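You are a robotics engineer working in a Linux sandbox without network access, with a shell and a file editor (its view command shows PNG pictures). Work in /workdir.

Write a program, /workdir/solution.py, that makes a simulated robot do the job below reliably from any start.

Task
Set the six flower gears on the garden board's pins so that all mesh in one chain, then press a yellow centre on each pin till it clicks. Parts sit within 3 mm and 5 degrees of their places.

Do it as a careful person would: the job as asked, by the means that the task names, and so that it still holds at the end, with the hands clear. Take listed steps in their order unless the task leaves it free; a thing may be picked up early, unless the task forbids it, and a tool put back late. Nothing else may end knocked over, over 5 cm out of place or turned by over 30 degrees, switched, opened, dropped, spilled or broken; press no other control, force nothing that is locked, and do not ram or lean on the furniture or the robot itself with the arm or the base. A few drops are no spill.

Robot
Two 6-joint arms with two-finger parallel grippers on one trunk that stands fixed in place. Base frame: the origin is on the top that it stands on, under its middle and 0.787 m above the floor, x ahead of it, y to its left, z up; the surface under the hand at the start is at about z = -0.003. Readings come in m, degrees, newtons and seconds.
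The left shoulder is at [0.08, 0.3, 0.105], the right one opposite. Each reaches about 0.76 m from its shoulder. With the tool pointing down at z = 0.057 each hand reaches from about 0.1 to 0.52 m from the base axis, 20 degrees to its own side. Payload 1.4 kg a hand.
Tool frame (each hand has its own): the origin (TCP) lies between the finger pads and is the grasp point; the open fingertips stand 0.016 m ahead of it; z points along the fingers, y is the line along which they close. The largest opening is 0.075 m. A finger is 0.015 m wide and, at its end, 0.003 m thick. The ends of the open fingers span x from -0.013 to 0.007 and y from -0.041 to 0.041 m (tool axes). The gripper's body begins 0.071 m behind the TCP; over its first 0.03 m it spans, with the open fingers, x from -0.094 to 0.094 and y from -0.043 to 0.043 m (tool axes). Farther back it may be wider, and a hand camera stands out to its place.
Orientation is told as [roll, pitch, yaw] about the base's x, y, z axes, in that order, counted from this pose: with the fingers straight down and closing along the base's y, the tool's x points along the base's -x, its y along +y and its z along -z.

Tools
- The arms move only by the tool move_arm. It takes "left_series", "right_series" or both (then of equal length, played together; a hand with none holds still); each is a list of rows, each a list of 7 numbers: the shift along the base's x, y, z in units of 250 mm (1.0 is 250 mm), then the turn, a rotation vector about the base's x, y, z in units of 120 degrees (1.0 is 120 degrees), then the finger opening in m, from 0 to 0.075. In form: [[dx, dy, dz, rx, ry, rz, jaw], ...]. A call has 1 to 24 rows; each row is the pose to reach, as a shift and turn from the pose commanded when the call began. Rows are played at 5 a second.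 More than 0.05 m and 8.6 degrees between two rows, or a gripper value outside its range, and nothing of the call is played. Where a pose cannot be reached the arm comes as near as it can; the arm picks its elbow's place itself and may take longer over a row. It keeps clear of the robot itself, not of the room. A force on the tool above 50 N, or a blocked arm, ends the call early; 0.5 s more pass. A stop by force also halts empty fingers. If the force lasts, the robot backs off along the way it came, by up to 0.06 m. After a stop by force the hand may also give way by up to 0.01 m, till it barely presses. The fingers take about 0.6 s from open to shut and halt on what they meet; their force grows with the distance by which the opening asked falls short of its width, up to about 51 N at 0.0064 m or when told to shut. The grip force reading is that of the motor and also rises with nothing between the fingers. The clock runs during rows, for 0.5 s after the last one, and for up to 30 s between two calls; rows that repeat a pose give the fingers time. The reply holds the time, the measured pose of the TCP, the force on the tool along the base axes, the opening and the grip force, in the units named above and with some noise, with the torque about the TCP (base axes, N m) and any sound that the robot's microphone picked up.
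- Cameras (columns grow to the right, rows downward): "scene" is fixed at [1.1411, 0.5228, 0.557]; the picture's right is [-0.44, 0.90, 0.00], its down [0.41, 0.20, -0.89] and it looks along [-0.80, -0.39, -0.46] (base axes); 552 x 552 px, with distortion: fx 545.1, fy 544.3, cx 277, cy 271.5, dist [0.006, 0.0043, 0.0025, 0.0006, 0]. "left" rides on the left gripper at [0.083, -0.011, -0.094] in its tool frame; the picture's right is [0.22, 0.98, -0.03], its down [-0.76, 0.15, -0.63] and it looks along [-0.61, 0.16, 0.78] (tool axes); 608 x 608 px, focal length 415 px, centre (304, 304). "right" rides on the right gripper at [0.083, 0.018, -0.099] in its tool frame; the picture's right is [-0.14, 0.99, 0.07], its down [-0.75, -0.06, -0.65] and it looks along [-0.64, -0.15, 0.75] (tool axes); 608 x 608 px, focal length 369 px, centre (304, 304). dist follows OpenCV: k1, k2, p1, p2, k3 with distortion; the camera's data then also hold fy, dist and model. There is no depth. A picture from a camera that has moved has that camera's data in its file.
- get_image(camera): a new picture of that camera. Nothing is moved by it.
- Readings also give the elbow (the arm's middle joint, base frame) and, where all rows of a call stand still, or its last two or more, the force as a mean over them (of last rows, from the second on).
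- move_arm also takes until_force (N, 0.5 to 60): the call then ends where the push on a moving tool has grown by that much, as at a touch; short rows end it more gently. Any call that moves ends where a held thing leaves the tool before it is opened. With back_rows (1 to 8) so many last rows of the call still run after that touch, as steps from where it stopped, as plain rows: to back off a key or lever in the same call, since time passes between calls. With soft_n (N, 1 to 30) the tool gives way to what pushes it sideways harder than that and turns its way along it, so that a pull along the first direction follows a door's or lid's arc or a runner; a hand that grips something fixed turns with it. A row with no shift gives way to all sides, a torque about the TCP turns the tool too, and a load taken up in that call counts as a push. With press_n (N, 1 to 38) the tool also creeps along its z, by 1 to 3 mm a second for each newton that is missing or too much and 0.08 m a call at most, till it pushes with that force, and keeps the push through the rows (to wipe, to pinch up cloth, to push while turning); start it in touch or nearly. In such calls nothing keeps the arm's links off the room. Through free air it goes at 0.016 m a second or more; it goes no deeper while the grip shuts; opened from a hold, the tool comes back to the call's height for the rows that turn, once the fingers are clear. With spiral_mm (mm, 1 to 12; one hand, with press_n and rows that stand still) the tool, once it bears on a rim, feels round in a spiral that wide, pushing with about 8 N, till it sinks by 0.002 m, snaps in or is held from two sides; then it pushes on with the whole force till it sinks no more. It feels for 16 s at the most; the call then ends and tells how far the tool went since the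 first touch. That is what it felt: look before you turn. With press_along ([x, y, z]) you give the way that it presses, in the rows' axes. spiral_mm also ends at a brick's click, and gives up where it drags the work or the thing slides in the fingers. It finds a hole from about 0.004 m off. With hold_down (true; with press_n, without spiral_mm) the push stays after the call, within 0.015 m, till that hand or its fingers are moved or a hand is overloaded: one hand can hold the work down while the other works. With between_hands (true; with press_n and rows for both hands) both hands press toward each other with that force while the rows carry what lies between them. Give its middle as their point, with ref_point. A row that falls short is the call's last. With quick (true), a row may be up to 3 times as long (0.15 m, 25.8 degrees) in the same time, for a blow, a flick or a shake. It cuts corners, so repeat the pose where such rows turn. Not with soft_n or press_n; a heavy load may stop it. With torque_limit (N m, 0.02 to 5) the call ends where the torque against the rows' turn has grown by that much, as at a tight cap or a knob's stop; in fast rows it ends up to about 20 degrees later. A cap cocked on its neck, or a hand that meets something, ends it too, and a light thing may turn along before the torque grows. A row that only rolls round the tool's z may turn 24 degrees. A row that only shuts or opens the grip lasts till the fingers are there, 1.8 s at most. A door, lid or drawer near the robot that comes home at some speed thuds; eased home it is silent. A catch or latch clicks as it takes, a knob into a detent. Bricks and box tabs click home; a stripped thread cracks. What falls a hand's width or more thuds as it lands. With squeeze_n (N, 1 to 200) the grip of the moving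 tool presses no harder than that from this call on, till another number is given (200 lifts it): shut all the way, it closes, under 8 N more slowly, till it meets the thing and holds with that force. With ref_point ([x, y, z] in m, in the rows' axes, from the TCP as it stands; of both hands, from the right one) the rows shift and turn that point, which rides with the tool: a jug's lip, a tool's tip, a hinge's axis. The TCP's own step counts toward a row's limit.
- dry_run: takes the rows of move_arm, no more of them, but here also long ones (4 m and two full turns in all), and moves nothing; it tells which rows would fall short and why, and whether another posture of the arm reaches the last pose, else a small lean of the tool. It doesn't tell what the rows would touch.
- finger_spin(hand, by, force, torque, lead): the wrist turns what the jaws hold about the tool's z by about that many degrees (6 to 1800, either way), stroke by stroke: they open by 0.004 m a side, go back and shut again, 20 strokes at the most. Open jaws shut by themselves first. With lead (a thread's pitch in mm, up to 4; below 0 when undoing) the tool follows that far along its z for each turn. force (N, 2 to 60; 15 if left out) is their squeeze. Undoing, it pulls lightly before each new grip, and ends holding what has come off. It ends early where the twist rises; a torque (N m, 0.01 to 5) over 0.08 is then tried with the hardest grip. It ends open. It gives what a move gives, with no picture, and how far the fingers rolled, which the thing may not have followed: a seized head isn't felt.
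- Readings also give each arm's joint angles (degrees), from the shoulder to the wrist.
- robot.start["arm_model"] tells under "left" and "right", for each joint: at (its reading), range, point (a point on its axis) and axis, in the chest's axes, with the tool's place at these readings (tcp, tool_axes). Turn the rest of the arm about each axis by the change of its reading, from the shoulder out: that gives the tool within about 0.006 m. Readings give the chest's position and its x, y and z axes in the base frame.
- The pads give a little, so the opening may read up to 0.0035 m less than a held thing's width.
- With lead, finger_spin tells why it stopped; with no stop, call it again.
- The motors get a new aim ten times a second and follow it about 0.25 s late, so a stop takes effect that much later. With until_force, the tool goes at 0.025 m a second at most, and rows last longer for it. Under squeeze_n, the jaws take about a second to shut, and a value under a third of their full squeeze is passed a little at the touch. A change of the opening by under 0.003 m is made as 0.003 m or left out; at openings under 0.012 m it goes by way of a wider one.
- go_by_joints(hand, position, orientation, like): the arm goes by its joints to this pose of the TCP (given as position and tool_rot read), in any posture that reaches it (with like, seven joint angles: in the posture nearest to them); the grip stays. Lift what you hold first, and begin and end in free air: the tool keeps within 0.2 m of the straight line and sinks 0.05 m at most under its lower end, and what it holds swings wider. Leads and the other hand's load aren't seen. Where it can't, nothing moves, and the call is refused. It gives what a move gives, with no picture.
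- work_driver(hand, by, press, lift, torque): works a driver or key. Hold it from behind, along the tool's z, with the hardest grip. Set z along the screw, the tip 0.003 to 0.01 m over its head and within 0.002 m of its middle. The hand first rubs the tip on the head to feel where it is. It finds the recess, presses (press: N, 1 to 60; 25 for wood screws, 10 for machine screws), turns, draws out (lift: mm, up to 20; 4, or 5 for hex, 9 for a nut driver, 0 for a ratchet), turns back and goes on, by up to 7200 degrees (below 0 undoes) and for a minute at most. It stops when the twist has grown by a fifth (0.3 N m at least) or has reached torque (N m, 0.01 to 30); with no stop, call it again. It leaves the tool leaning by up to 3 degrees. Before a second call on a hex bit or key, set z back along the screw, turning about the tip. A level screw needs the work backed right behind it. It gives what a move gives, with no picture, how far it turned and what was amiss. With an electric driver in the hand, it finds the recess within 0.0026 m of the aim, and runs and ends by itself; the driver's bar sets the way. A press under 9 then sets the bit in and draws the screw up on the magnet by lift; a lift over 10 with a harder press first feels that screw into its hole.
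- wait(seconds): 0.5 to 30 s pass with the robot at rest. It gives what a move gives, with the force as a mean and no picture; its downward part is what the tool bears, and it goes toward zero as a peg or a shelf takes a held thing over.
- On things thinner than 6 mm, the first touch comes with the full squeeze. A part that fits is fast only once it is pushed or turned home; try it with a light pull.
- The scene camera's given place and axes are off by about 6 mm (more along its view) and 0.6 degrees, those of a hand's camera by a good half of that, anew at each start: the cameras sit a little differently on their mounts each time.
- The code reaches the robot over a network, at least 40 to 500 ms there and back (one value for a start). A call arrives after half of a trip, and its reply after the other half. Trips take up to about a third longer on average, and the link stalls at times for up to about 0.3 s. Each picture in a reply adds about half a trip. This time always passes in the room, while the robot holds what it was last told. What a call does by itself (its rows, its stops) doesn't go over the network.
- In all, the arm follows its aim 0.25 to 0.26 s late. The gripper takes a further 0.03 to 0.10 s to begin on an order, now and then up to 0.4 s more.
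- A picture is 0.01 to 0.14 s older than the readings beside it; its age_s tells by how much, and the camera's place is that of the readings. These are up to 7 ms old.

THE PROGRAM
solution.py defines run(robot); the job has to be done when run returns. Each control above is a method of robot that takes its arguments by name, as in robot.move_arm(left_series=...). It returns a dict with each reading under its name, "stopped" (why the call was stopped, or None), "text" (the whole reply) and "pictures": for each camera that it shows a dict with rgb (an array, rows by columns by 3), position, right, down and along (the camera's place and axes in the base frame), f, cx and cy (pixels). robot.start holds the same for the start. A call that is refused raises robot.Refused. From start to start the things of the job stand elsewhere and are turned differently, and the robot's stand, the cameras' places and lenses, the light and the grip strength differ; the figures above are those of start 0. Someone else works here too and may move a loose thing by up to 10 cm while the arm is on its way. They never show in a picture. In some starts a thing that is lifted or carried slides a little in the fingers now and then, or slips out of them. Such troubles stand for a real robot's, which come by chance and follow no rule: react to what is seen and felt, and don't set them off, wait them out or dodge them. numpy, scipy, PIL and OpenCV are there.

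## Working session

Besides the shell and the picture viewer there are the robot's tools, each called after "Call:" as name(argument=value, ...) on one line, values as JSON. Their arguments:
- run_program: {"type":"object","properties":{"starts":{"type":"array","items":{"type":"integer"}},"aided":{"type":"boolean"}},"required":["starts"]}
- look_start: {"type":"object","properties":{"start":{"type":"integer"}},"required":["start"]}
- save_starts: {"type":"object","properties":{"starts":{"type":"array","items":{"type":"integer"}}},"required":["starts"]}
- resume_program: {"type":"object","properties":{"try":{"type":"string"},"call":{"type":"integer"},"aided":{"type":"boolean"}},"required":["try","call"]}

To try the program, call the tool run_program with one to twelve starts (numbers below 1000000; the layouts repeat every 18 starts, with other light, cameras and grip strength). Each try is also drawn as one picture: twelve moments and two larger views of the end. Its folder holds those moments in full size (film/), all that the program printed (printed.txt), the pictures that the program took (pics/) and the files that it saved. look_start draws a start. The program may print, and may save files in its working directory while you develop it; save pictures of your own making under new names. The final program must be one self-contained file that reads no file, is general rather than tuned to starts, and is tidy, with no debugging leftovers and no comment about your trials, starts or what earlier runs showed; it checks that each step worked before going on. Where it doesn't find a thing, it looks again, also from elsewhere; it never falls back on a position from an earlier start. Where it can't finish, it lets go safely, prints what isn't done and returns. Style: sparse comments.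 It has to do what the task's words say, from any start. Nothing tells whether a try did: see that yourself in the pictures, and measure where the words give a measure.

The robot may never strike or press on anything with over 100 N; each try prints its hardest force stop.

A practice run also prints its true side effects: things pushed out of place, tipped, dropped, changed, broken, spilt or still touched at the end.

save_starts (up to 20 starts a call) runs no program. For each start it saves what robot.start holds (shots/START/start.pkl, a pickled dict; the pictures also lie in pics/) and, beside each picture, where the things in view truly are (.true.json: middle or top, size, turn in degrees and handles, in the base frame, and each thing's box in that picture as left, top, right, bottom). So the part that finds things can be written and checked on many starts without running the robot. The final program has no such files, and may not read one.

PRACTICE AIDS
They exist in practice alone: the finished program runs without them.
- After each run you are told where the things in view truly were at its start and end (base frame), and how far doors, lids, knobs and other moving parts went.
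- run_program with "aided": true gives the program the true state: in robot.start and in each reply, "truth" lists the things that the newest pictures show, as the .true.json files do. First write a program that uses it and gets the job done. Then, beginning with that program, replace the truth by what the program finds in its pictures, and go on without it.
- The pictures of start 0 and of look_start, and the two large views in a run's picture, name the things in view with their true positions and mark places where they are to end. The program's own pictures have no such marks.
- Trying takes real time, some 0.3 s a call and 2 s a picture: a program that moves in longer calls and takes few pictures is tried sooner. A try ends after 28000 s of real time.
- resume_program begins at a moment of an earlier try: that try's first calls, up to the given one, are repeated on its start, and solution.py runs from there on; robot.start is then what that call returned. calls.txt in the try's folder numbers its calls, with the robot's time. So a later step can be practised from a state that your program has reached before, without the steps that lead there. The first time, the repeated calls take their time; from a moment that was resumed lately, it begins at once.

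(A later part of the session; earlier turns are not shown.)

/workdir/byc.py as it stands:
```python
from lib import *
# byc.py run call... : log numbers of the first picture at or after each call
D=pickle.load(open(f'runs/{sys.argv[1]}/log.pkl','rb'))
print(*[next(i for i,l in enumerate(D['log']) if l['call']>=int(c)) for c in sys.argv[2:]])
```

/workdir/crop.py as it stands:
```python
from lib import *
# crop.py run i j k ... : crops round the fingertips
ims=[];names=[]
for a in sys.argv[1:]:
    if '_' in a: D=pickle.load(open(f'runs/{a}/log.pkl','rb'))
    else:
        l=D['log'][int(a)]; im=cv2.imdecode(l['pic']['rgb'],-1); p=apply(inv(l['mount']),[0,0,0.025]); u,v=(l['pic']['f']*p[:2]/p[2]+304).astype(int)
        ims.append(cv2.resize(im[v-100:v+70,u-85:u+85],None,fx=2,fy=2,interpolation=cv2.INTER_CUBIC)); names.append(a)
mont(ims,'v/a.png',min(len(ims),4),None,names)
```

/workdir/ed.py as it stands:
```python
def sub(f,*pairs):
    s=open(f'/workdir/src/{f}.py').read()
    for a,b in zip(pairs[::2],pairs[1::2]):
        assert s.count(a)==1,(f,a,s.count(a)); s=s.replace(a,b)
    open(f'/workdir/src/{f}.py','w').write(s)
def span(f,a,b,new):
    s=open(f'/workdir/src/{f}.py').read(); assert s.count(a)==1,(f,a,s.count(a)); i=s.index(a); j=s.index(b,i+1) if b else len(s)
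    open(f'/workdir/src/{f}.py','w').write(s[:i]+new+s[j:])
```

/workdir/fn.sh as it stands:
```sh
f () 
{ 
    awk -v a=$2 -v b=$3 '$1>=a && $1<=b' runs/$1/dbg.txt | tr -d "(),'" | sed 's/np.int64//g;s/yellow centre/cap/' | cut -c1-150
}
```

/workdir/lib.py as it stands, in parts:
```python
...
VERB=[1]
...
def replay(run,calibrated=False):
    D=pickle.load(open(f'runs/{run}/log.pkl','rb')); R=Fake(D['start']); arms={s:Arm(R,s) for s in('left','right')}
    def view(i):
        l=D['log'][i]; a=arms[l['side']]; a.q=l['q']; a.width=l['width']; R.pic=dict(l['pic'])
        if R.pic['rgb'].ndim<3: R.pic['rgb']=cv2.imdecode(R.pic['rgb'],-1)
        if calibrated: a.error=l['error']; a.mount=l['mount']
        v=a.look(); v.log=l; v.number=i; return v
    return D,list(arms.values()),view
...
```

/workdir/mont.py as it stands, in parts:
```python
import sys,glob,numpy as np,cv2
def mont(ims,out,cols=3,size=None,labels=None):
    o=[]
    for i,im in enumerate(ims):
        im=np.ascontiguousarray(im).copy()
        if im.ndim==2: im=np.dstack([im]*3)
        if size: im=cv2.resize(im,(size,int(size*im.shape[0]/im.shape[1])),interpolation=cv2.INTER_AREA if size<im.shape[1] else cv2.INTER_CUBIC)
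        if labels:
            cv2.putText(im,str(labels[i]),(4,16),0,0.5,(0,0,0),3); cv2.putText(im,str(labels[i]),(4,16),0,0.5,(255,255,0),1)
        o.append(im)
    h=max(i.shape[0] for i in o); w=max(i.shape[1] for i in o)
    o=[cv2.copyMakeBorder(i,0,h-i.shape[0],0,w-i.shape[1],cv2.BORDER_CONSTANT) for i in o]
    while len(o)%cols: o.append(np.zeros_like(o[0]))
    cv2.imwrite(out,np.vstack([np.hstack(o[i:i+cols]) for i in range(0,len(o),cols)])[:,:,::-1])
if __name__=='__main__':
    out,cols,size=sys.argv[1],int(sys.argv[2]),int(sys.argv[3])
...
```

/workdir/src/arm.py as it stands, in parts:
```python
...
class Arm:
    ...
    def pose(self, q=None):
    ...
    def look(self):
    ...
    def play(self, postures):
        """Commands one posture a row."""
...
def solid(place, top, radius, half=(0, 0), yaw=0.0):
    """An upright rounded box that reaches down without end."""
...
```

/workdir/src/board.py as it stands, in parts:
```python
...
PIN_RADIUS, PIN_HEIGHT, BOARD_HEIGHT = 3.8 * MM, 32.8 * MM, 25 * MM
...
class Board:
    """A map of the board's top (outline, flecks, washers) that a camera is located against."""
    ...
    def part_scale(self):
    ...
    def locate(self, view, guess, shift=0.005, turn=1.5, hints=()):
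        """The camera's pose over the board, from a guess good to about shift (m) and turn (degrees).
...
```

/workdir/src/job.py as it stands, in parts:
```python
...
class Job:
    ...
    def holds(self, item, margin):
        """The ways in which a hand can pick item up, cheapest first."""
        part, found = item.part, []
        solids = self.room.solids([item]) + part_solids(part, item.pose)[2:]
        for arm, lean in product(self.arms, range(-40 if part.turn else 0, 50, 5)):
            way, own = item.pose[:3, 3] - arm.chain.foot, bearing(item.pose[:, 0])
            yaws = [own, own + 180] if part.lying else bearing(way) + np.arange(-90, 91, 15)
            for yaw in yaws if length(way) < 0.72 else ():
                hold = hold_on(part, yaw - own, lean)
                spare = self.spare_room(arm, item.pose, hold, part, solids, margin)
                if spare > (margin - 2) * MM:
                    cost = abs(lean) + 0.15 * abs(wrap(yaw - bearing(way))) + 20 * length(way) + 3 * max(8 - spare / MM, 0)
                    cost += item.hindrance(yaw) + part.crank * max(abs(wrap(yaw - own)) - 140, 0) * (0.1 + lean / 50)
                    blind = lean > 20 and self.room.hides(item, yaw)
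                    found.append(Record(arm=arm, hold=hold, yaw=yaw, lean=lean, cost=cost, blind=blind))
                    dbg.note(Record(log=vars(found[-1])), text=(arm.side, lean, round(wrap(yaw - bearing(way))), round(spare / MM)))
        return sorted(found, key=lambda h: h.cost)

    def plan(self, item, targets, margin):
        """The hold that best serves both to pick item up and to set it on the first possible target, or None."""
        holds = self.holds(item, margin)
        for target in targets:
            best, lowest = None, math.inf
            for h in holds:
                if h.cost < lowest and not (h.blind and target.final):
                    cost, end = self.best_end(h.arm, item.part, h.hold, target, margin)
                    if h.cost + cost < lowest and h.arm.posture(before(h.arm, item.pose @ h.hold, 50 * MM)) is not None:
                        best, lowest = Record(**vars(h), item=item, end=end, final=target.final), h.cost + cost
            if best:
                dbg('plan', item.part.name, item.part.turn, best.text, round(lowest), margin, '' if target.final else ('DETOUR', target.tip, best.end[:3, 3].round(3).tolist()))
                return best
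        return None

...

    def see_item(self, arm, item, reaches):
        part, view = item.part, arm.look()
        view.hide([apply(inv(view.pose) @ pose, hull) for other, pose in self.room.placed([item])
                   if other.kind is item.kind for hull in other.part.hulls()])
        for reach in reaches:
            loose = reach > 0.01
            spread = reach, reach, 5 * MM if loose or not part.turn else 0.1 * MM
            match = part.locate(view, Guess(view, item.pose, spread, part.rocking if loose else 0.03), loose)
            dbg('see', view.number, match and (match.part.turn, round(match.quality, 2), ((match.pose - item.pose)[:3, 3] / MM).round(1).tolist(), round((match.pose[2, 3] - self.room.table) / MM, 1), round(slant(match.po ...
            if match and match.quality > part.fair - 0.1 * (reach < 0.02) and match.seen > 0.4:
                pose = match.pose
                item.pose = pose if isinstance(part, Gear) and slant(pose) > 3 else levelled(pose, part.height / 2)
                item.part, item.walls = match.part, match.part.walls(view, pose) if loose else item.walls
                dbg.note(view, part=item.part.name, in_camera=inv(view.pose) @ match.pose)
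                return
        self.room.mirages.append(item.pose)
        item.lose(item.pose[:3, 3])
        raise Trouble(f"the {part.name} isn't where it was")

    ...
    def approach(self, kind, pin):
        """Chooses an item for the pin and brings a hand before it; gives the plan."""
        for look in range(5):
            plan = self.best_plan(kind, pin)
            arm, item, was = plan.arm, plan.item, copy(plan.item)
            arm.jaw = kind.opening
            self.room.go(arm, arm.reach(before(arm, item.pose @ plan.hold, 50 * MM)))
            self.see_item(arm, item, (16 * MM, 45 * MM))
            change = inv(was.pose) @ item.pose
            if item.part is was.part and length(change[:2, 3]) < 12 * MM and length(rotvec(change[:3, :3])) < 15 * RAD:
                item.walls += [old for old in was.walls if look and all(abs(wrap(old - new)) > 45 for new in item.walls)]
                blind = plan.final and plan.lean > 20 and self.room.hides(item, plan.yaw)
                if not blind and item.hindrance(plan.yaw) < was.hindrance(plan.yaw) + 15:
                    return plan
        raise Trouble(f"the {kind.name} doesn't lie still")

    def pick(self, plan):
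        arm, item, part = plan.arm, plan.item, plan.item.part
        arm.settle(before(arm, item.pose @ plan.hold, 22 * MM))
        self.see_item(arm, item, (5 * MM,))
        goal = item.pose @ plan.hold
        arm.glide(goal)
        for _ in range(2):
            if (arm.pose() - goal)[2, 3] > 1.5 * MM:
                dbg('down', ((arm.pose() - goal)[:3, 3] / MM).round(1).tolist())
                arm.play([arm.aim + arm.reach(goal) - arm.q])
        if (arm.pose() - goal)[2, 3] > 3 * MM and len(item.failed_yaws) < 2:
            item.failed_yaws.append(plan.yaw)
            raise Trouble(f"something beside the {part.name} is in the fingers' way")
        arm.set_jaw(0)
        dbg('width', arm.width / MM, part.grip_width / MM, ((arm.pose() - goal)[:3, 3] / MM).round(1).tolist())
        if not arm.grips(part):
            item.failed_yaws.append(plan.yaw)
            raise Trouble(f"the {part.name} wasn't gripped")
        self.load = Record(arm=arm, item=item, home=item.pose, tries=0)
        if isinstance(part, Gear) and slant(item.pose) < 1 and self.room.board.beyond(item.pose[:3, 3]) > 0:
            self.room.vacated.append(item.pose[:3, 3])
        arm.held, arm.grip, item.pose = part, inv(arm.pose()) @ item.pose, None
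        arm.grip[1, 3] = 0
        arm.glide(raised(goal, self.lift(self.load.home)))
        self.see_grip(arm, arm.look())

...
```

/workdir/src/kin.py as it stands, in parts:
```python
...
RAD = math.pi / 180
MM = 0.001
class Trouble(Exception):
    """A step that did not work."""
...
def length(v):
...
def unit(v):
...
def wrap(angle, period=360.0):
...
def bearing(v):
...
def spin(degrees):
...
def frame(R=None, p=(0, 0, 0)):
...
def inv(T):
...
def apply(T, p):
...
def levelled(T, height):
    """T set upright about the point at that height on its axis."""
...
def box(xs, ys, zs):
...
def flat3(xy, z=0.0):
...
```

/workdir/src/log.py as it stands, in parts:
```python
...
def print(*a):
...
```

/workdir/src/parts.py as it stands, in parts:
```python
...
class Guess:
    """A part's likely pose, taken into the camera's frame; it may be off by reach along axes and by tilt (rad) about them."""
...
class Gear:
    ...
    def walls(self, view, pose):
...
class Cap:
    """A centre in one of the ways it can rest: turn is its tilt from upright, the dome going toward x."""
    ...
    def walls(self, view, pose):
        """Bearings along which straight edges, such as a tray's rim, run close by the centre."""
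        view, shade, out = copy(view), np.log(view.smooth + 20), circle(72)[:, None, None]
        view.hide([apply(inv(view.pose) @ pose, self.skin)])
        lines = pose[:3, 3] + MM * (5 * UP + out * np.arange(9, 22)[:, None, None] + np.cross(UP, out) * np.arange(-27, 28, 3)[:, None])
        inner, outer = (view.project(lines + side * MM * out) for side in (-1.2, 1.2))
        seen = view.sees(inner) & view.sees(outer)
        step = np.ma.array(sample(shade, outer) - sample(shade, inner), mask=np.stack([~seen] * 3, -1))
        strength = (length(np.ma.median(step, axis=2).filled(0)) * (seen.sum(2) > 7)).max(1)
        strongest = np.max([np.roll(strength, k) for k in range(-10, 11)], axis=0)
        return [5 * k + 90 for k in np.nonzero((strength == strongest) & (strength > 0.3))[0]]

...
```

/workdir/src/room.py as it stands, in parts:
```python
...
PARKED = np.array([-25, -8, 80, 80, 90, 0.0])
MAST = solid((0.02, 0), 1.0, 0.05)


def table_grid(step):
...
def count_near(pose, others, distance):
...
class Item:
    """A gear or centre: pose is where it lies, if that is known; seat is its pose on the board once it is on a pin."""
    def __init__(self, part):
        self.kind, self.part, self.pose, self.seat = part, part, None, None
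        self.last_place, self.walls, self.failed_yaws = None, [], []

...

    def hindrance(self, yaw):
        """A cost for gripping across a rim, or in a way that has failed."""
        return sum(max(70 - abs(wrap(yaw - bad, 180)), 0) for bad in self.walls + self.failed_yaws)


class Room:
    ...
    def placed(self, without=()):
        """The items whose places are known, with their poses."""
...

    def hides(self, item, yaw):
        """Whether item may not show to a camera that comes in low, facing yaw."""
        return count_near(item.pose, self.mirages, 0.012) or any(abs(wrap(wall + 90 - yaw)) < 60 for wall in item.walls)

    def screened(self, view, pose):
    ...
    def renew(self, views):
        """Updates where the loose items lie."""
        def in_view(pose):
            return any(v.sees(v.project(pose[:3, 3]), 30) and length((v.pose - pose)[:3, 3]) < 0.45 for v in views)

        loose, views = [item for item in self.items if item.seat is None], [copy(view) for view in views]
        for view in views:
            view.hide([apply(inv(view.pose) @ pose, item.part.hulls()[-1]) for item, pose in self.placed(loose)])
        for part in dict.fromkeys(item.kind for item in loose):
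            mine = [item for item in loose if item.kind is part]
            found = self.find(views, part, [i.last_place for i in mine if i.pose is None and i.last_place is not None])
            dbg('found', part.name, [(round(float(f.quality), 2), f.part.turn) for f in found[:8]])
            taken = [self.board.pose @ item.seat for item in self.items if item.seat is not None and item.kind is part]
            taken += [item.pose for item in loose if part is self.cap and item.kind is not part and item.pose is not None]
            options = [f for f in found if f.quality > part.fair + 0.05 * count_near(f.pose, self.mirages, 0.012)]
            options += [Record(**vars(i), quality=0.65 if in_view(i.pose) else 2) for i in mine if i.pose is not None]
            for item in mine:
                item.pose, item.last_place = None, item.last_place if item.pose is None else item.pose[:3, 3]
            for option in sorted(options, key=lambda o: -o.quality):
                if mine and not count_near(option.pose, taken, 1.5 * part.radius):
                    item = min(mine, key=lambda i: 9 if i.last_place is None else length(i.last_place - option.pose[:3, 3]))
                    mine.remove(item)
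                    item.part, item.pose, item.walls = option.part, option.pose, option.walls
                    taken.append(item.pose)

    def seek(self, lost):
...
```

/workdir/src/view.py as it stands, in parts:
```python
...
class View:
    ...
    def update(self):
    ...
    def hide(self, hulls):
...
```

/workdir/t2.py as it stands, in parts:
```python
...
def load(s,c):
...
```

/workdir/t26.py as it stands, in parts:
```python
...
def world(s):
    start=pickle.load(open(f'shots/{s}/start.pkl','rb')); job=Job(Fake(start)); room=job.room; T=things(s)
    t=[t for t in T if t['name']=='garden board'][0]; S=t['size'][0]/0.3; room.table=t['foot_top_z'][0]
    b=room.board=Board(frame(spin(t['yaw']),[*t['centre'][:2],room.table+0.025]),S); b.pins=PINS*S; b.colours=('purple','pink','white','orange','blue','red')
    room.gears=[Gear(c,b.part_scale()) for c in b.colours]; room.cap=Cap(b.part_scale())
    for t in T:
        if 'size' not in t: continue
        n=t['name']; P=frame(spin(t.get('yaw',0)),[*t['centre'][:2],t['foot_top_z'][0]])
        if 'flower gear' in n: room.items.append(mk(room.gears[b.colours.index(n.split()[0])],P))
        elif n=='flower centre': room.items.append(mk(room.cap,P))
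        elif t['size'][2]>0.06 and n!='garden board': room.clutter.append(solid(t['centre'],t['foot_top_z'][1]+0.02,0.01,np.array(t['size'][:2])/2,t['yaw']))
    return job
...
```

```bash
cd /workdir && for r in runs/026_*; do echo "$r snaps $(grep -c snap $r/dbg.txt) $(grep -c DETOUR $r/dbg.txt) $(grep TROUBLE $r/dbg.txt | cut -c1-70| tr '\n' ';')"; done; cat > t59.py <<'E'
from lib import *
# when did trays/board/other things move?
for r in sys.argv[1:]:
    D=pickle.load(open(f'{r}/log.pkl','rb')); P=[]; o=[]
    for l in D['log']:
        for t in l['truth'] or []:
            if 'flower' in t['name'] or 'centre' not in t: continue
            c=np.array(t['centre']); k=[p for p in P if p[0]==t['name'] and length(p[1]-c)<.15]
            if not k: P.append([t['name'],c,l['call']])
            else:
                if length(k[0][1]-c)>.0025: o.append('%s %d-%d %s'%(t['name'].split()[-1],k[0][2],l['call'],((c-k[0][1])/MM).round().astype(int))); k[0][1]=c
                k[0][2]=l['call']
    print(r[5:],'; '.join(o))
E
python t59.py runs/026_*
```

```text
runs/026_start130 snaps 6 0 
runs/026_start131 snaps 6 0 85 161 TROUBLE the pink gear isn't where it was;272 461 TROUBLE the left hand was stopped: stopped in row 5 (left hand;326 550 TROUBLE something beside the yellow centre is in the fingers' ;334 565 TROUBLE something beside the yellow centre is in the fingers' ;
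runs/026_start132 snaps 6 0 319 543 TROUBLE something beside the yellow centre is in the fingers' ;328 560 TROUBLE something beside the yellow centre is in the fingers' ;338 579 TROUBLE the yellow centre wasn't gripped;
runs/026_start133 snaps 6 0 193 338 TROUBLE the left hand was stopped: stopped in row 5 (left hand;
runs/026_start134 snaps 6 0 
runs/026_start135 snaps 6 0 
runs/026_start136 snaps 6 0 
runs/026_start137 snaps 6 0 
runs/026_start138 snaps 6 0 
runs/026_start139 snaps 6 0 
runs/026_start140 snaps 6 0 
runs/026_start141 snaps 6 0 
026_start130 
026_start131 tray 278-283 [ 4 -1  0]
026_start132 top 177-177 [ -5  -6 -20]; top 177-179 [ 5  6 20]; top 179-179 [ -5  -6 -20]; top 179-181 [ 5  6 20]; top 181-181 [ -5  -6 -20]; top 181-183 [ 5  6 20]; top 183-183 [ -5  -6 -20]; top 183-187 [ 5  6 20]; top 187-187 [ -5  -6 -20]; top 187-190 [ 5  6 20]; top 199-199 [ -5  -6 -20]; top 199-201 [ 5  6 20]; top 201-201 [ -5  -6 -20]; top 201-203 [ 5  6 20]; top 203-203 [ -5  -6 -20]; top 203-205 [ 5  6 20]; top 205-205 [ -5  -6 -20]; top 205-209 [ 5  6 20]; top 209-209 [ -5  -6 -20]; top 209-211 [ 5  6 20]; top 302-302 [ -5  -6 -20]; top 302-304 [ 5  6 20]; top 304-304 [ -5  -6 -20]; top 304-306 [ 5  6 20]; top 306-306 [ -5  -6 -20]; tray 316-323 [5 2 0]; tray 334-343 [-1 32  0]; top 306-353 [ 5  6 20]; top 359-359 [ -5  -6 -20]
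026_start133 
026_start134 top 253-253 [ -7  -5 -20]; top 253-258 [ 7  5 20]; top 258-258 [ -7  -5 -20]
026_start135 top 124-124 [ -5  -6 -19]; top 124-129 [ 5  6 19]; top 129-129 [ -5  -6 -19]; top 129-131 [ 5  6 19]
026_start136 tray 308-313 [-4 -1  0]
026_start137 
026_start138 
026_start139 top 298-298 [ -6  -7 -20]; top 298-302 [ 6  7 20]; top 302-302 [ -6  -7 -20]; top 302-328 [ 6  7 20]
026_start140 
026_start141 tray 203-208 [-2  4  0]
```

```bash
cd /workdir && . ./fn.sh; f 026_start132 308 350; python t42.py 026_start132 313 350 | cut -c1-130; python byc.py 026_start132 314 316 323 325 332 334 343 345
```

```text
308 519 press 18 snap [-0.1 0.0 17.6]
311 525 plan cap 0 right 30 60 4 110 2 
314 536 see 115 0 0.58 [-0.2 4.5 0.9] 0.9 0.2 [265]
316 539 see 116 0 0.61 [-1.2 -2.5 0.8] 1.7 0.7 [265]
317 541 down [0.6 -2.4 7.5]
318 542 down [2.7 -0.5 7.3]
319 543 TROUBLE something beside the cap is in the fingers way
320 544 plan cap 0 right 30 -75 6 145 2 
323 553 see 117 0 0.65 [4.8 0.3 -0.1] 1.6 0.6 [265]
325 556 see 118 0 0.55 [0.1 -3.8 -1.7] -0.1 1.8 [265]
326 559 down [-0.2 1.8 5.6]
327 559 down [-0.6 -3.0 5.1]
328 560 TROUBLE something beside the cap is in the fingers way
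329 562 plan cap 0 right 30 60 4 205 2 
332 571 see 119 0 0.65 [1.5 5.3 0.4] 0.3 0.1 [265]
334 574 see 120 0 0.71 [-1.3 0.1 1.3] 1.7 1.3 [265]
335 576 down [0.6 -2.9 9.5]
336 577 down [7.1 0.5 9.1]
338 579 width 0.0 21.974 [4.7 2.4 -2.0]
338 579 TROUBLE the cap wasnt gripped
340 582 plan cap 0 right 30 -75 6 239 2 
343 591 see 121 0 0.03 [-4.7 3.5 -0.1] 1.6 0.1 [260]
343 591 see 121 0 0.83 [37.2 37.0 -0.1] 1.5 0.5 []
343 591 plan cap 0 right 35 -15 6 65 2 
345 596 see 122 0 0.86 [-0.0 -0.9 0.0] 1.6 1.0 []
347 599 see 123 0 0.86 [1.1 1.4 -0.2] 1.4 1.1 []
349 602 width 20.9 21.974 [-5.0 0.5 -0.8]
313 M ['travel', 'travel'] [ 452.3 -359.    54.9] z [ 0.29  0.41 -0.87] aim [ 451. -356.   51.] [0.  0.1 0.9]  0.0339
314 V 115 [0.467, -0.329, -0.001] 1 [-0.01, 0.008] grip [-0.8 -0.  18.1]
315 M ['pick', 'settle'] [ 459.8 -340.5   33.1] z [ 0.29  0.41 -0.86] aim [ 459. -340.   28.] [-0.7  0.1  1.4]  0.0339
316 V 116 [0.467, -0.329, -0.001] 1 [-0.01, 0.008] grip [-0.8 -0.  18.1]
317 M ['pick', 'glide'] [ 464.6 -336.3   16.9] z [ 0.29  0.41 -0.86] aim [ 463. -334.    6.] [-1.5 -0.6  2.8]  0.0339
318 M ['mount', 'pick'] [ 466.8 -334.3   16.6] z [ 0.3   0.41 -0.86] aim [ 462. -331.   -2.] [-2.4 -1.7  6.3]  0.0339
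319 M ['mount', 'pick'] [ 466.9 -334.3   16.3] z [ 0.3   0.41 -0.86] aim [ 459. -331.   -9.] [-1.8 -0.2  8.2]  0.0342
320 M ['withdraw', 'glide'] [ 463.7 -334.4   34.3] z [ 0.29  0.42 -0.86] aim [ 467. -334.   41.] [-0.9 -0.3 -0.3]  0.0339
322 M ['travel', 'travel'] [ 461.7 -298.1   58. ] z [ 0.1  -0.48 -0.87] aim [ 462. -297.   53.] [0.2 0.3 0.7]  0.0339
323 V 117 [0.472, -0.328, -0.001] 1 [-0.01, 0.008] grip [-0.8 -0.  18.1]
324 M ['pick', 'settle'] [ 469.5 -310.1   33.7] z [ 0.1  -0.49 -0.86] aim [ 469. -310.   28.] [0.6 0.  0.5]  0.0339
325 V 118 [0.472, -0.328, -0.001] 1 [-0.01, 0.008] grip [-0.8 -0.  18.1]
326 M ['pick', 'glide'] [ 471.5 -323.    13.1] z [ 0.1  -0.49 -0.86] aim [ 471. -325.    4.] [-0.7 -1.   2.6]  0.0339
327 M ['mount', 'pick'] [ 471.1 -327.8   12.6] z [ 0.1  -0.5  -0.86] aim [ 471. -327.   -1.] [-0.9 -0.5  3.2]  0.0339
328 M ['mount', 'pick'] [ 471.1 -327.6   12.4] z [ 0.1  -0.5  -0.86] aim [ 472. -324.   -6.] [-1.2 -0.9  6.4]  0.0342
329 M ['withdraw', 'glide'] [ 467.8 -328.1   28.6] z [ 0.09 -0.5  -0.86] aim [ 471. -328.   37.] [-0.3  0.2 -1.3]  0.0339
331 M ['travel', 'travel'] [ 456.9 -357.9   57.1] z [ 0.29  0.4  -0.87] aim [ 455. -358.   51.] [ 0.5 -0.8  1.3]  0.0339
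332 V 119 [0.473, -0.328, -0.001] 1 [-0.01, 0.008] grip [-0.8 -0.  18.1]
333 M ['pick', 'settle'] [ 463.7 -342.4   31.1] z [ 0.29  0.41 -0.86] aim [ 464. -341.   27.] [-0.4  0.   0.1]  0.0339
334 V 120 [0.473, -0.328, -0.001] 1 [-0.01, 0.008] grip [-0.8 -0.  18.1]
335 M ['pick', 'glide'] [ 469.9 -334.6   18.9] z [ 0.29  0.41 -0.86] aim [ 469. -331.    7.] [-0.7 -0.1  2.4]  0.0339
336 M ['mount', 'pick'] [ 476.3 -331.2   18.5] z [ 0.31  0.41 -0.85] aim [ 468. -328.   -3.] [-2.7 -0.7  7.5]  0.0339
337 M ['mount', 'pick'] [ 476.1 -331.2   18.4] z [ 0.31  0.41 -0.85] aim [ 461. -328.  -11.] [-0.5 -1.2  8.8]  0.0339
338 M ['pick', 'set_jaw'] [ 473.9 -329.4    7.3] z [ 0.29  0.42 -0.86] aim [ 461. -328.  -11.] [-1.4 -1.1 10. ]  0.0
339 M ['recover', 'set_jaw'] [ 482.1 -334.     8.4] z [ 0.32  0.4  -0.86] aim [ 461. -328.  -11.] [ 0.4 -0.4  4.8]  0.0319
340 M ['withdraw', 'glide'] [ 479.3 -334.4   25.2] z [ 0.31  0.41 -0.86] aim [ 482. -334.   33.] [-0.6 -0.2 -0.6]  0.0319
342 M ['travel', 'travel'] [ 466.6 -294.6   58.8] z [ 0.11 -0.48 -0.87] aim [ 467. -295.   53.] [-0.7 -0.2  0.8]  0.0351
343 V 121 [0.51, -0.289, -0.001] 0 [-0.01, 0.008] grip [-0.8 -0.  18.1]
344 M ['travel', 'travel'] [ 476.  -279.5   56.1] z [ 0.56 -0.14 -0.81] aim [ 475. -281.   50.] [-0.4 -0.2  0.7]  0.0351
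345 V 122 [0.51, -0.289, -0.001] 0 [-0.01, 0.008] grip [-0.8 -0.  18.1]
346 M ['pick', 'settle'] [ 490.7 -285.1   32.4] z [ 0.56 -0.14 -0.82] aim [ 490. -285.   27.] [ 0.6 -0.4  0.4]  0.0351
347 V 123 [0.51, -0.289, -0.001] 0 [-0.01, 0.008] grip [-0.8 -0.  18.1]
348 M ['pick', 'glide'] [ 498.5 -286.7    7.9] z [ 0.55 -0.14 -0.82] aim [ 503. -287.    5.] [-2.2 -0.4  0.1]  0.0351
349 M ['pick', 'set_jaw'] [ 498.7 -286.2    7.9] z [ 0.55 -0.13 -0.82] aim [ 503. -287.    5.] [-1.9  0.  -0.1]  0.0209
350 M ['pick', 'glide'] [ 500.3 -285.2   26. ] z [ 0.54 -0.13 -0.83] aim [ 504. -287.   34.] [-0.2  0.  -1.5]  0.0209
115 116 117 118 119 120 121 122
```

```bash
cd /workdir && python crop.py 026_start132 115 116 117 118 119 120 121 122; cp v/a.png v/b.png; . ./fn.sh; f 026_start131 318 345 | grep -v "grip\|board\|OFF"; python t42.py 026_start131 320 343 | cut -c1-130; python crop.py 026_start131 $(python byc.py 026_start131 321 323 329 331 337 339)
```

```text
319 536 found cap [0.59 0]
319 536 plan cap 0 left 0 60 16 16 2 
321 543 see 115 0 0.78 [-0.4 -0.9 -1.9] 8.8 1.1 [280]
323 546 see 116 0 0.64 [1.9 0.3 -2.8] 6.0 1.6 [280]
324 548 down [-0.8 -1.1 3.1]
325 549 down [0.3 -0.7 3.1]
326 550 TROUBLE something beside the cap is in the fingers way
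327 552 plan cap 0 left 0 -60 11 50 2 
329 558 see 117 0 0.57 [-3.5 -4.5 -6.5] -0.5 0.0 [280]
331 561 see 118 0 0.51 [1.4 -0.4 1.7] 1.2 1.0 [285]
332 563 down [-0.7 -1.1 8.1]
333 564 down [-0.7 -1.1 7.7]
334 565 TROUBLE something beside the cap is in the fingers way
335 566 plan cap 0 left 0 15 6 80 2 
337 571 see 119 0 0.9 [2.9 4.9 4.8] 5.9 0.0 [280]
339 574 see 120 0 0.86 [-0.5 0.2 -0.2] 5.8 0.1 [285]
340 576 down [-0.0 0.1 3.3]
341 577 down [-0.2 0.1 3.2]
343 579 width 20.2 21.602 [-0.2 -0.3 3.2]
320 M ['travel', 'travel'] [193.8   2.9  82. ] z [ 0.   -0.01 -1.  ] aim [194.   1.  76.] [0.3 0.1 0.4]  0.0337
321 V 115 [0.194, -0.001, 0.012] 23 [0.0, 0.024] grip [-0.4  0.  19.6]
322 M ['pick', 'settle'] [195.3  -1.2  49.6] z [ 0.   -0.01 -1.  ] aim [193.   1.  46.] [0.  0.  0.3]  0.0337
323 V 116 [0.194, -0.001, 0.012] 23 [0.0, 0.024] grip [-0.4  0.  19.6]
324 M ['pick', 'glide'] [194.7  -0.1  24.3] z [ 0.01 -0.01 -1.  ] aim [194.   2.  19.] [-0.2  1.7  2.2]  0.0335
325 M ['mount', 'pick'] [195.7   0.2  24.3] z [-0.   -0.01 -1.  ] aim [195.   3.  16.] [-1.1  1.   3.1]  0.0335
326 M ['mount', 'pick'] [194.9  -0.3  24.3] z [ 0.   -0.01 -1.  ] aim [195.   4.  13.] [-0.3  0.1  4.1]  0.0335
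327 M ['withdraw', 'glide'] [194.1   0.8  44.4] z [-0.01  0.01 -1.  ] aim [195.  -0.  49.] [-0.1 -0.2 -1.1]  0.0337
328 M ['travel', 'travel'] [198.5   0.3  73.6] z [ 0.   -0.01 -1.  ] aim [198.   2.  71.] [-0.2  0.6  0.1]  0.0337
329 V 117 [0.194, 0.0, 0.012] 25 [0.0, 0.024] grip [-0.4  0.  19.6]
330 M ['pick', 'settle'] [194.3  -3.2  40.1] z [ 0.   -0.01 -1.  ] aim [194.  -2.  37.] [-0.5  0.5  0.2]  0.0337
331 V 118 [0.194, 0.0, 0.012] 25 [0.0, 0.024] grip [-0.4  0.  19.6]
332 M ['pick', 'glide'] [194.9  -3.9  24.4] z [ 0.   -0.01 -1.  ] aim [196.  -2.  14.] [0.2 0.1 6.1]  0.0337
333 M ['mount', 'pick'] [194.9  -3.9  24.1] z [ 0.   -0.01 -1.  ] aim [196.  -1.   6.] [-0.7 -0.2 11. ]  0.0337
334 M ['mount', 'pick'] [195.   -3.9  23.9] z [ 0.   -0.01 -1.  ] aim [197.   1.  -1.] [-2.2 -1.  15.2]  0.0337
335 M ['withdraw', 'glide'] [194.6  -2.   43.1] z [-0.01  0.01 -1.  ] aim [195.  -4.  49.] [-0.4  0.1 -1. ]  0.0337
336 M ['travel', 'travel'] [193.8  -3.5  71.2] z [ 0.   -0.01 -1.  ] aim [194.  -3.  66.] [-0.3 -0.9  0.4]  0.0337
337 V 119 [0.194, -0.001, 0.009] 0 [0.001, 0.017] grip [-0.4  0.  19.6]
338 M ['pick', 'settle'] [198.1   0.4  48.2] z [ 0.   -0.01 -1.  ] aim [197.   2.  43.] [1.  0.1 0.8]  0.0337
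339 V 120 [0.194, -0.001, 0.009] 0 [0.001, 0.017] grip [-0.4  0.  19.6]
340 M ['pick', 'glide'] [196.2   2.3  24.3] z [ 0.   -0.01 -1.  ] aim [195.   3.  18.] [ 0.2 -1.8  2.8]  0.0337
341 M ['mount', 'pick'] [196.1   2.3  24.2] z [ 0. -0. -1.] aim [195.   3.  15.] [0.1 0.9 3.2]  0.0337
342 M ['mount', 'pick'] [196.2   2.2  24. ] z [ 0.   -0.01 -1.  ] aim [195.   4.  11.] [1.2 1.4 5.3]  0.0335
343 M ['pick', 'set_jaw'] [196.    1.9  24.2] z [-0.01 -0.01 -1.  ] aim [195.   4.  11.] [-0.1  0.3  5. ]  0.0202
```

View /workdir/v/b.png

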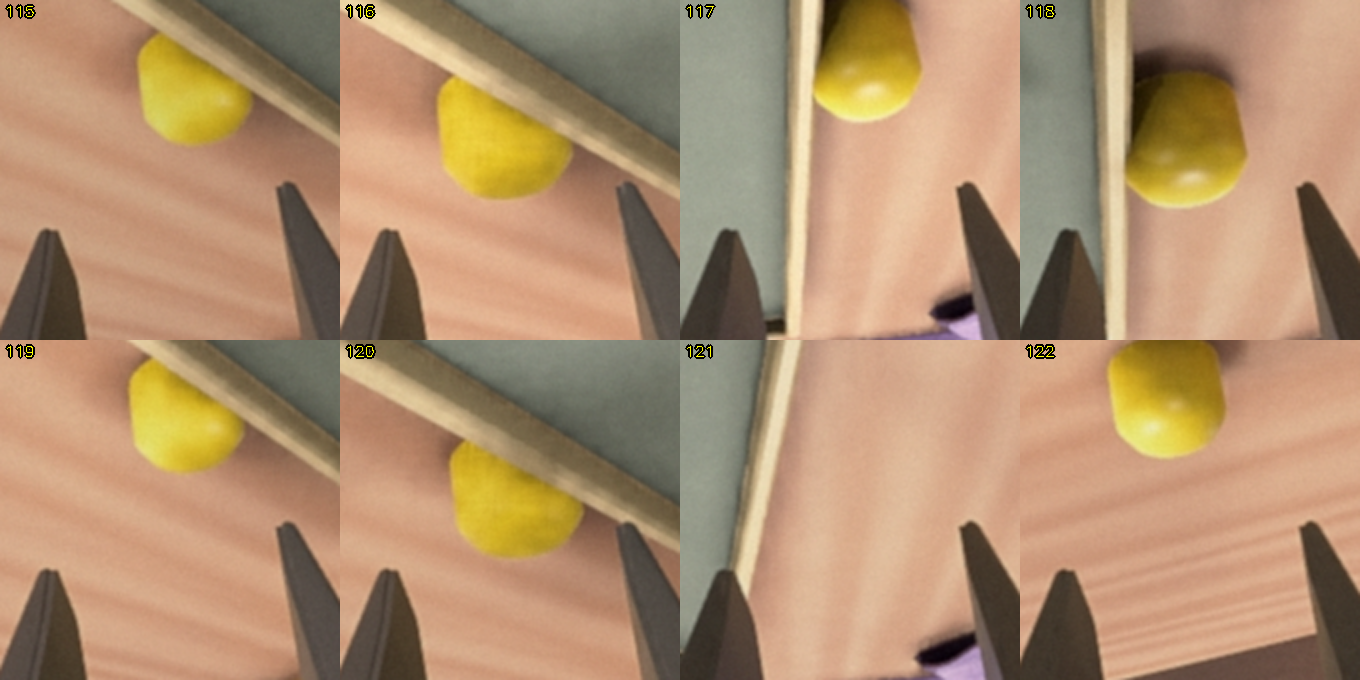

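View /workdir/v/a.png

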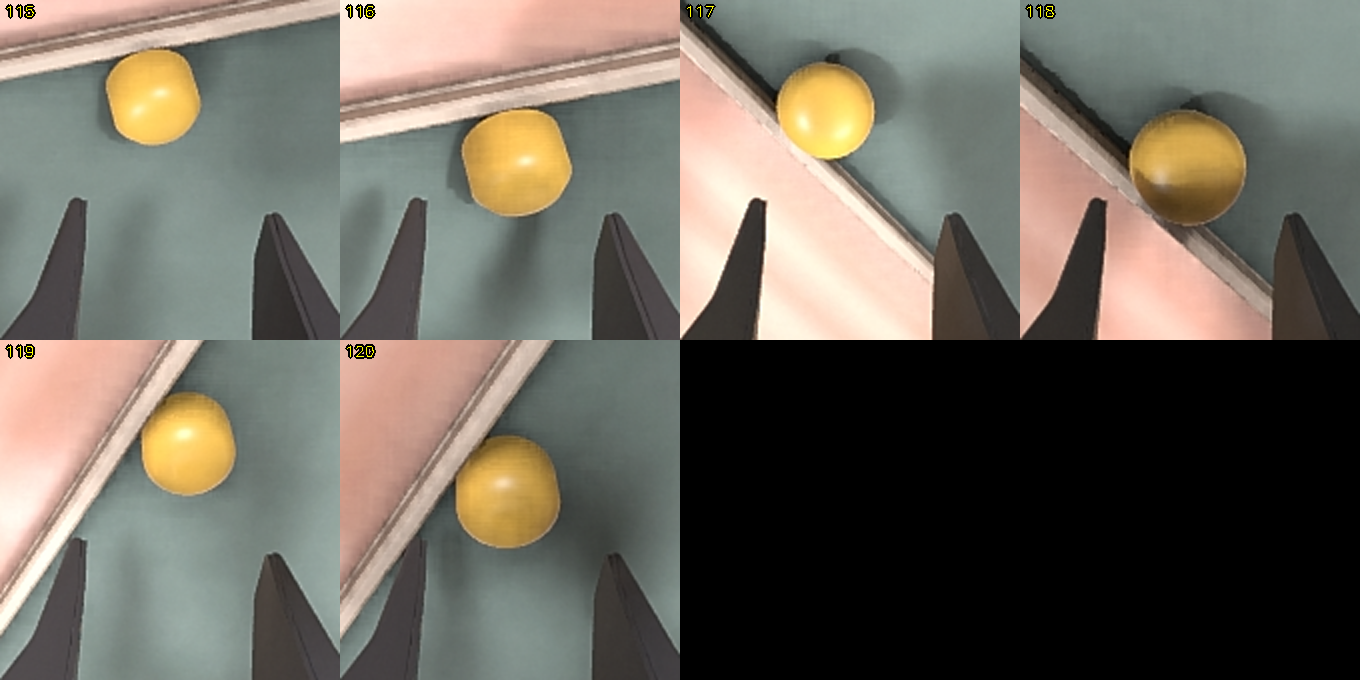

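```bash
cd /workdir && python - <<'E'
from ed import *
sub('parts','''"""Bearings along which straight edges, such as a tray's rim, run close by the centre."""''','''"""Bearings from the centre to straight edges that run close by it, such as a tray's rim."""''',
'return [5 * k + 90 for k in np.nonzero((strength == strongest) & (strength > 0.3))[0]]','return (5 * np.flatnonzero((strength == strongest) & (strength > 0.3))).tolist()')
sub('room','''        """A cost for gripping across a rim, or in a way that has failed."""
        return sum(max(70 - abs(wrap(yaw - bad, 180)), 0) for bad in self.walls + self.failed_yaws)
''','''        """A cost for gripping across a rim, or in a way that has failed."""
        across = sum(np.clip(3 * abs(wrap(yaw - wall, 180)) - 15, 0, 70) for wall in self.walls)
        return across + sum(max(70 - 2 * abs(wrap(yaw - bad, 180)), 0) for bad in self.failed_yaws)
''','any(abs(wrap(wall + 90 - yaw)) < 60 for wall in item.walls)\n','''any(abs(wrap(wall - yaw)) > 120 for wall in item.walls)

    def singled_out(self, view, item):
        """The view without the other items of that kind, and without the rims that may stand before item."""
        view, place = copy(view), flat3(item.pose[:3, 3], self.table)
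        rim = box((item.part.radius, 0.04), (-0.03, 0.03), (0, RIM_HEIGHT))
        hulls = [apply(pose, hull) for other, pose in self.placed([item]) if other.kind is item.kind for hull in other.part.hulls()]
        hulls += [apply(frame(spin(wall), place), rim) for wall in item.walls
                  if abs(wrap(wall - bearing(view.pose[:3, 3] - place))) < 75]
        view.hide([apply(inv(view.pose), hull) for hull in hulls])
        return view
''','MAST = solid((0.02, 0), 1.0, 0.05)\n','MAST = solid((0.02, 0), 1.0, 0.05)\nRIM_HEIGHT = 11 * MM\n')
E
cat > t60.py <<'E'
from lib import *
# close looks at centres with walls: error with and without the rim mask
VERB[0]=0; n=0; S=[]
for r in sys.argv[1:]:
    r=os.path.basename(r)
    D,arms,view=replay(r,True); b=Board(frame(),1); vars(b).update(D['board']); sc=b.part_scale(); cap=Cap(sc); room=Room(arms); room.board=b; room.table=b.pose[2,3]-BOARD_HEIGHT*sc[2]
    tb=[t for t in D['start']['truth'] if t['name']=='garden board'][0]; off=np.r_[b.pose[:2,3]-tb['centre'][:2],room.table-tb['foot_top_z'][0]]
    for i,l in enumerate(D['log']):
        if 'see_item' not in l['tag'] or l.get('part')!='yellow centre': continue
        v=view(i); P=levelled(v.pose@l['in_camera'],.008); t=min([t for t in l['truth'] if t['name']=='flower centre'],key=lambda t:length(t['centre']+off-P[:3,3]))
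        if t['tilt']>5: continue
        n+=1; it=Item(cap); it.pose=P; it.walls=cap.walls(v,P); p=np.r_[t['centre'][:2],t['foot_top_z'][0]]+off
        if not it.walls: continue
        w=room.singled_out(v,it); S.append(1)
        if w.clear.sum()==v.clear.sum(): continue
        M=[cap.locate(x,Guess(x,P,(.005,.005,.005),.03),0) for x in (v,w)]
        print(r[4:],i,'el%2.0f'%(math.asin(unit(v.pose[:3,3]-p)[2])/RAD),'z%d'%round((p[2]-room.table)/MM),*[m and '| q%.2f s%.2f %s'%(m.quality,m.seen,((m.pose[:3,3]-p)/MM).round(0).astype(int)) for m in M])
print(n,len(S))
E
python t60.py runs/026_* runs/023_start104 runs/024_start114 runs/025_start114
```

```text
start130 81 el65 z5 | q0.89 s1.00 [2 2 3] | q0.89 s0.77 [1 1 4]
start130 82 el61 z5 | q0.88 s1.00 [2 3 2] | q0.85 s0.75 [2 3 2]
start130 109 el62 z0 | q0.88 s1.00 [ 3 -1  3] | q0.91 s0.77 [ 3 -1  3]
start131 107 el62 z5 | q0.80 s1.00 [0 0 0] | q0.94 s0.73 [0 0 1]
start131 108 el58 z5 | q0.69 s1.00 [0 0 0] | q0.87 s0.73 [ 0 -1  1]
start131 119 el63 z5 | q0.90 s1.00 [3 2 1] | q0.95 s0.77 [3 2 1]
start131 120 el59 z5 | q0.86 s1.00 [3 3 1] | q0.92 s0.79 [2 3 1]
start132 95 el43 z6 | q0.84 s1.00 [1 1 1] | q0.93 s0.69 [1 1 1]
start132 96 el39 z6 | q0.79 s1.00 [1 1 1] | q0.91 s0.69 [1 1 1]
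start132 115 el36 z0 | q0.62 s1.00 [0 2 2] | q0.87 s0.67 [1 4 1]
start132 116 el33 z0 | q0.67 s1.00 [-1  1  2] | q0.86 s0.65 [0 1 2]
start132 119 el37 z0 | q0.65 s1.00 [0 2 0] | q0.90 s0.62 [-1  1  1]
start132 120 el32 z0 | q0.71 s1.00 [-1  2  2] | q0.86 s0.65 [-1  2  2]
start134 106 el49 z5 | q0.86 s1.00 [-2 -1  0] | q0.86 s0.67 [-2 -2  0]
start134 107 el44 z5 | q0.79 s1.00 [-1 -2  0] | q0.82 s0.67 [-1 -3 -1]
start135 103 el59 z6 | q0.90 s1.00 [2 1 1] | q0.92 s0.77 [1 1 2]
start135 104 el55 z6 | q0.89 s1.00 [3 1 1] | q0.91 s0.75 [2 1 2]
start136 102 el63 z5 | q0.93 s1.00 [-3  1  2] | q0.94 s0.75 [-3  1  2]
start136 103 el60 z5 | q0.90 s1.00 [-2  1  1] | q0.91 s0.75 [-2  2  2]
start136 108 el59 z5 | q0.90 s1.00 [0 2 1] | q0.92 s0.73 [-1  1  2]
start136 109 el55 z5 | q0.91 s1.00 [0 1 1] | q0.92 s0.73 [-1  1  2]
start138 87 el66 z5 | q0.88 s1.00 [-1  0  2] | q0.90 s0.75 [-1  0  2]
start138 88 el61 z5 | q0.82 s1.00 [0 1 0] | q0.85 s0.73 [0 0 2]
start140 120 el27 z0 | q0.73 s1.00 [0 3 2] | q0.91 s0.52 [0 3 2]
start104 88 el25 z0 | q0.66 s1.00 [-2  2  1] | q0.87 s0.56 [-1  2  1]
start104 168 el23 z0 | q0.63 s1.00 [-1  3  0] | q0.72 s0.52 [-2  1  1]
start114 459 el44 z6 | q0.84 s1.00 [-1  0  1] | q0.95 s0.69 [-2  0  2]
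start114 460 el41 z6 | q0.80 s1.00 [0 0 1] | q0.95 s0.69 [-1  0  1]
start114 599 el31 z0 | q0.43 s1.00 [ 9  0 -3] | q0.87 s0.40 [ 5  1 -1]
start114 91 el57 z0 | q0.52 s1.00 [-4  3  5] | q0.73 s0.71 [-1  2  1]
start114 92 el53 z0 | q0.52 s1.00 [-3  1  4] | q0.64 s0.71 [1 1 0]
start114 97 el45 z6 | q0.85 s1.00 [-2  1  2] | q0.95 s0.73 [-2  1  2]
start114 98 el41 z6 | q0.80 s1.00 [-1  2  1] | q0.94 s0.71 [-2  2  2]
198 55
```

```bash
cd /workdir && python - <<'E'
from ed import *
sub('job','''            yaws = [own, own + 180] if part.lying else bearing(way) + np.arange(-90, 91, 15)
''','''            yaws = [line + turn for line in ([own] if part.lying else item.walls) for turn in (0, 180)]
            yaws += [] if part.lying else list(bearing(way) + np.arange(-90, 91, 15))
''','''                    blind = lean > 20 and self.room.hides(item, yaw)
                    found.append(Record(arm=arm, hold=hold, yaw=yaw, lean=lean, cost=cost, blind=blind))
''','''                    found.append(Record(arm=arm, hold=hold, yaw=yaw, lean=lean, cost=cost))
''','''        holds = self.holds(item, margin)
        for target in targets:
            best, lowest = None, math.inf
            for h in holds:
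                if h.cost < lowest and not (h.blind and target.final):
''','''        holds = self.holds(item, margin)
        bearable = min((item.hindrance(h.yaw, h.lean) for h in holds), default=0) + 35
        for target in targets:
            best, lowest = None, math.inf
            for h in holds:
                if h.cost < lowest and not (target.final and item.hindrance(h.yaw, h.lean) > bearable):
''','cost += item.hindrance(yaw) + part.crank','cost += item.hindrance(yaw, lean) + part.crank',
'''        part, view = item.part, arm.look()
        view.hide([apply(inv(view.pose) @ pose, hull) for other, pose in self.room.placed([item])
                   if other.kind is item.kind for hull in other.part.hulls()])
''','''        part, whole = item.part, arm.look()
        view = self.room.singled_out(whole, item)
''','part.walls(view, match.pose)))','part.walls(whole, match.pose)))','match.seen > 0.4:','match.seen > 0.35:','match.part.walls(view, pose) if loose','match.part.walls(whole, pose) if loose',
'''                blind = plan.final and plan.lean > 20 and self.room.hides(item, plan.yaw)
                if not blind and item.hindrance(plan.yaw) < was.hindrance(plan.yaw) + 15:
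''','''                if item.hindrance(plan.yaw, plan.lean) < was.hindrance(plan.yaw, plan.lean) + 20 or look > 2:
''','''        if (arm.pose() - goal)[2, 3] > 3 * MM and len(item.failed_yaws) < 2:
            item.failed_yaws.append(plan.yaw)
            raise Trouble(f"something beside the {part.name} is in the fingers' way")
''','''        short = (arm.pose() - goal)[2, 3]
        if short > (4 + len(item.failed_yaws)) * MM:
            item.failed_yaws.append(plan.yaw)
            raise Trouble(f"something beside the {part.name} is in the fingers' way")
        if short > 1.5 * MM:
            arm.play([arm.q])
''')
span('room','    def hides(self','    def singled_out','')
sub('room','''    def hindrance(self, yaw):
        """A cost for gripping across a rim, or in a way that has failed."""
        across = sum(np.clip(3 * abs(wrap(yaw - wall, 180)) - 15, 0, 70) for wall in self.walls)
        return across + sum(max(70 - 2 * abs(wrap(yaw - bad, 180)), 0) for bad in self.failed_yaws)
''','''    def hindrance(self, yaw, lean):
        """A cost for gripping across a rim, in a way that has failed, or with the camera too low to see the item."""
        across = sum(np.clip(3 * abs(wrap(yaw - wall, 180)) - 15, 0, 70) for wall in self.walls)
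        failed = sum(max(70 - 2 * abs(wrap(yaw - bad, 180)), 0) for bad in self.failed_yaws)
        hidden = self.missed or any(abs(wrap(wall - yaw)) > 120 for wall in self.walls)
        return across + failed + 4 * hidden * max(lean - 25, 0)
''','self.last_place, self.walls, self.failed_yaws = None, [], []','self.last_place, self.walls, self.failed_yaws, self.missed = None, [], [], False')
sub('job','''        self.room.mirages.append(item.pose)
''','''        self.room.mirages.append(item.pose)
''')
sub('room','''                    item.part, item.pose, item.walls = option.part, option.pose, option.walls
''','''                    item.part, item.pose, item.walls = option.part, option.pose, option.walls
                    item.missed = count_near(item.pose, self.mirages, 0.012) > 0
''')
E
grep -n "hindrance\|hides\|blind" src/*.py | cut -c1-140; grep -h "down \[" runs/02[346]_*/dbg.txt | awk '{print int($NF+0)}' | sort -n | uniq -c | tr '\n' ';'; echo;  grep -h " width " runs/02[346]_*/dbg.txt | awk '{print int($NF+10)-10}' | sort -n | uniq -c | tr '\n' ';'
```

```text
src/job.py:106:                    cost += item.hindrance(yaw, lean) + part.crank * max(abs(wrap(yaw - own)) - 140, 0) * (0.1 + lean / 50)
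src/job.py:114:        bearable = min((item.hindrance(h.yaw, h.lean) for h in holds), default=0) + 35
src/job.py:118:                if h.cost < lowest and not (target.final and item.hindrance(h.yaw, h.lean) > bearable):
src/job.py:268:                if item.hindrance(plan.yaw, plan.lean) < was.hindrance(plan.yaw, plan.lean) + 20 or look > 2:
src/room.py:90:    def hindrance(self, yaw, lean):
     60 1;     83 2;     35 3;     18 4;     27 5;     12 6;      9 7;      6 8;      3 9;
      7 -4;     44 -3;     91 -2;     92 -1;     98 0;     43 1;      1 2;      2 3;      2 4;
```

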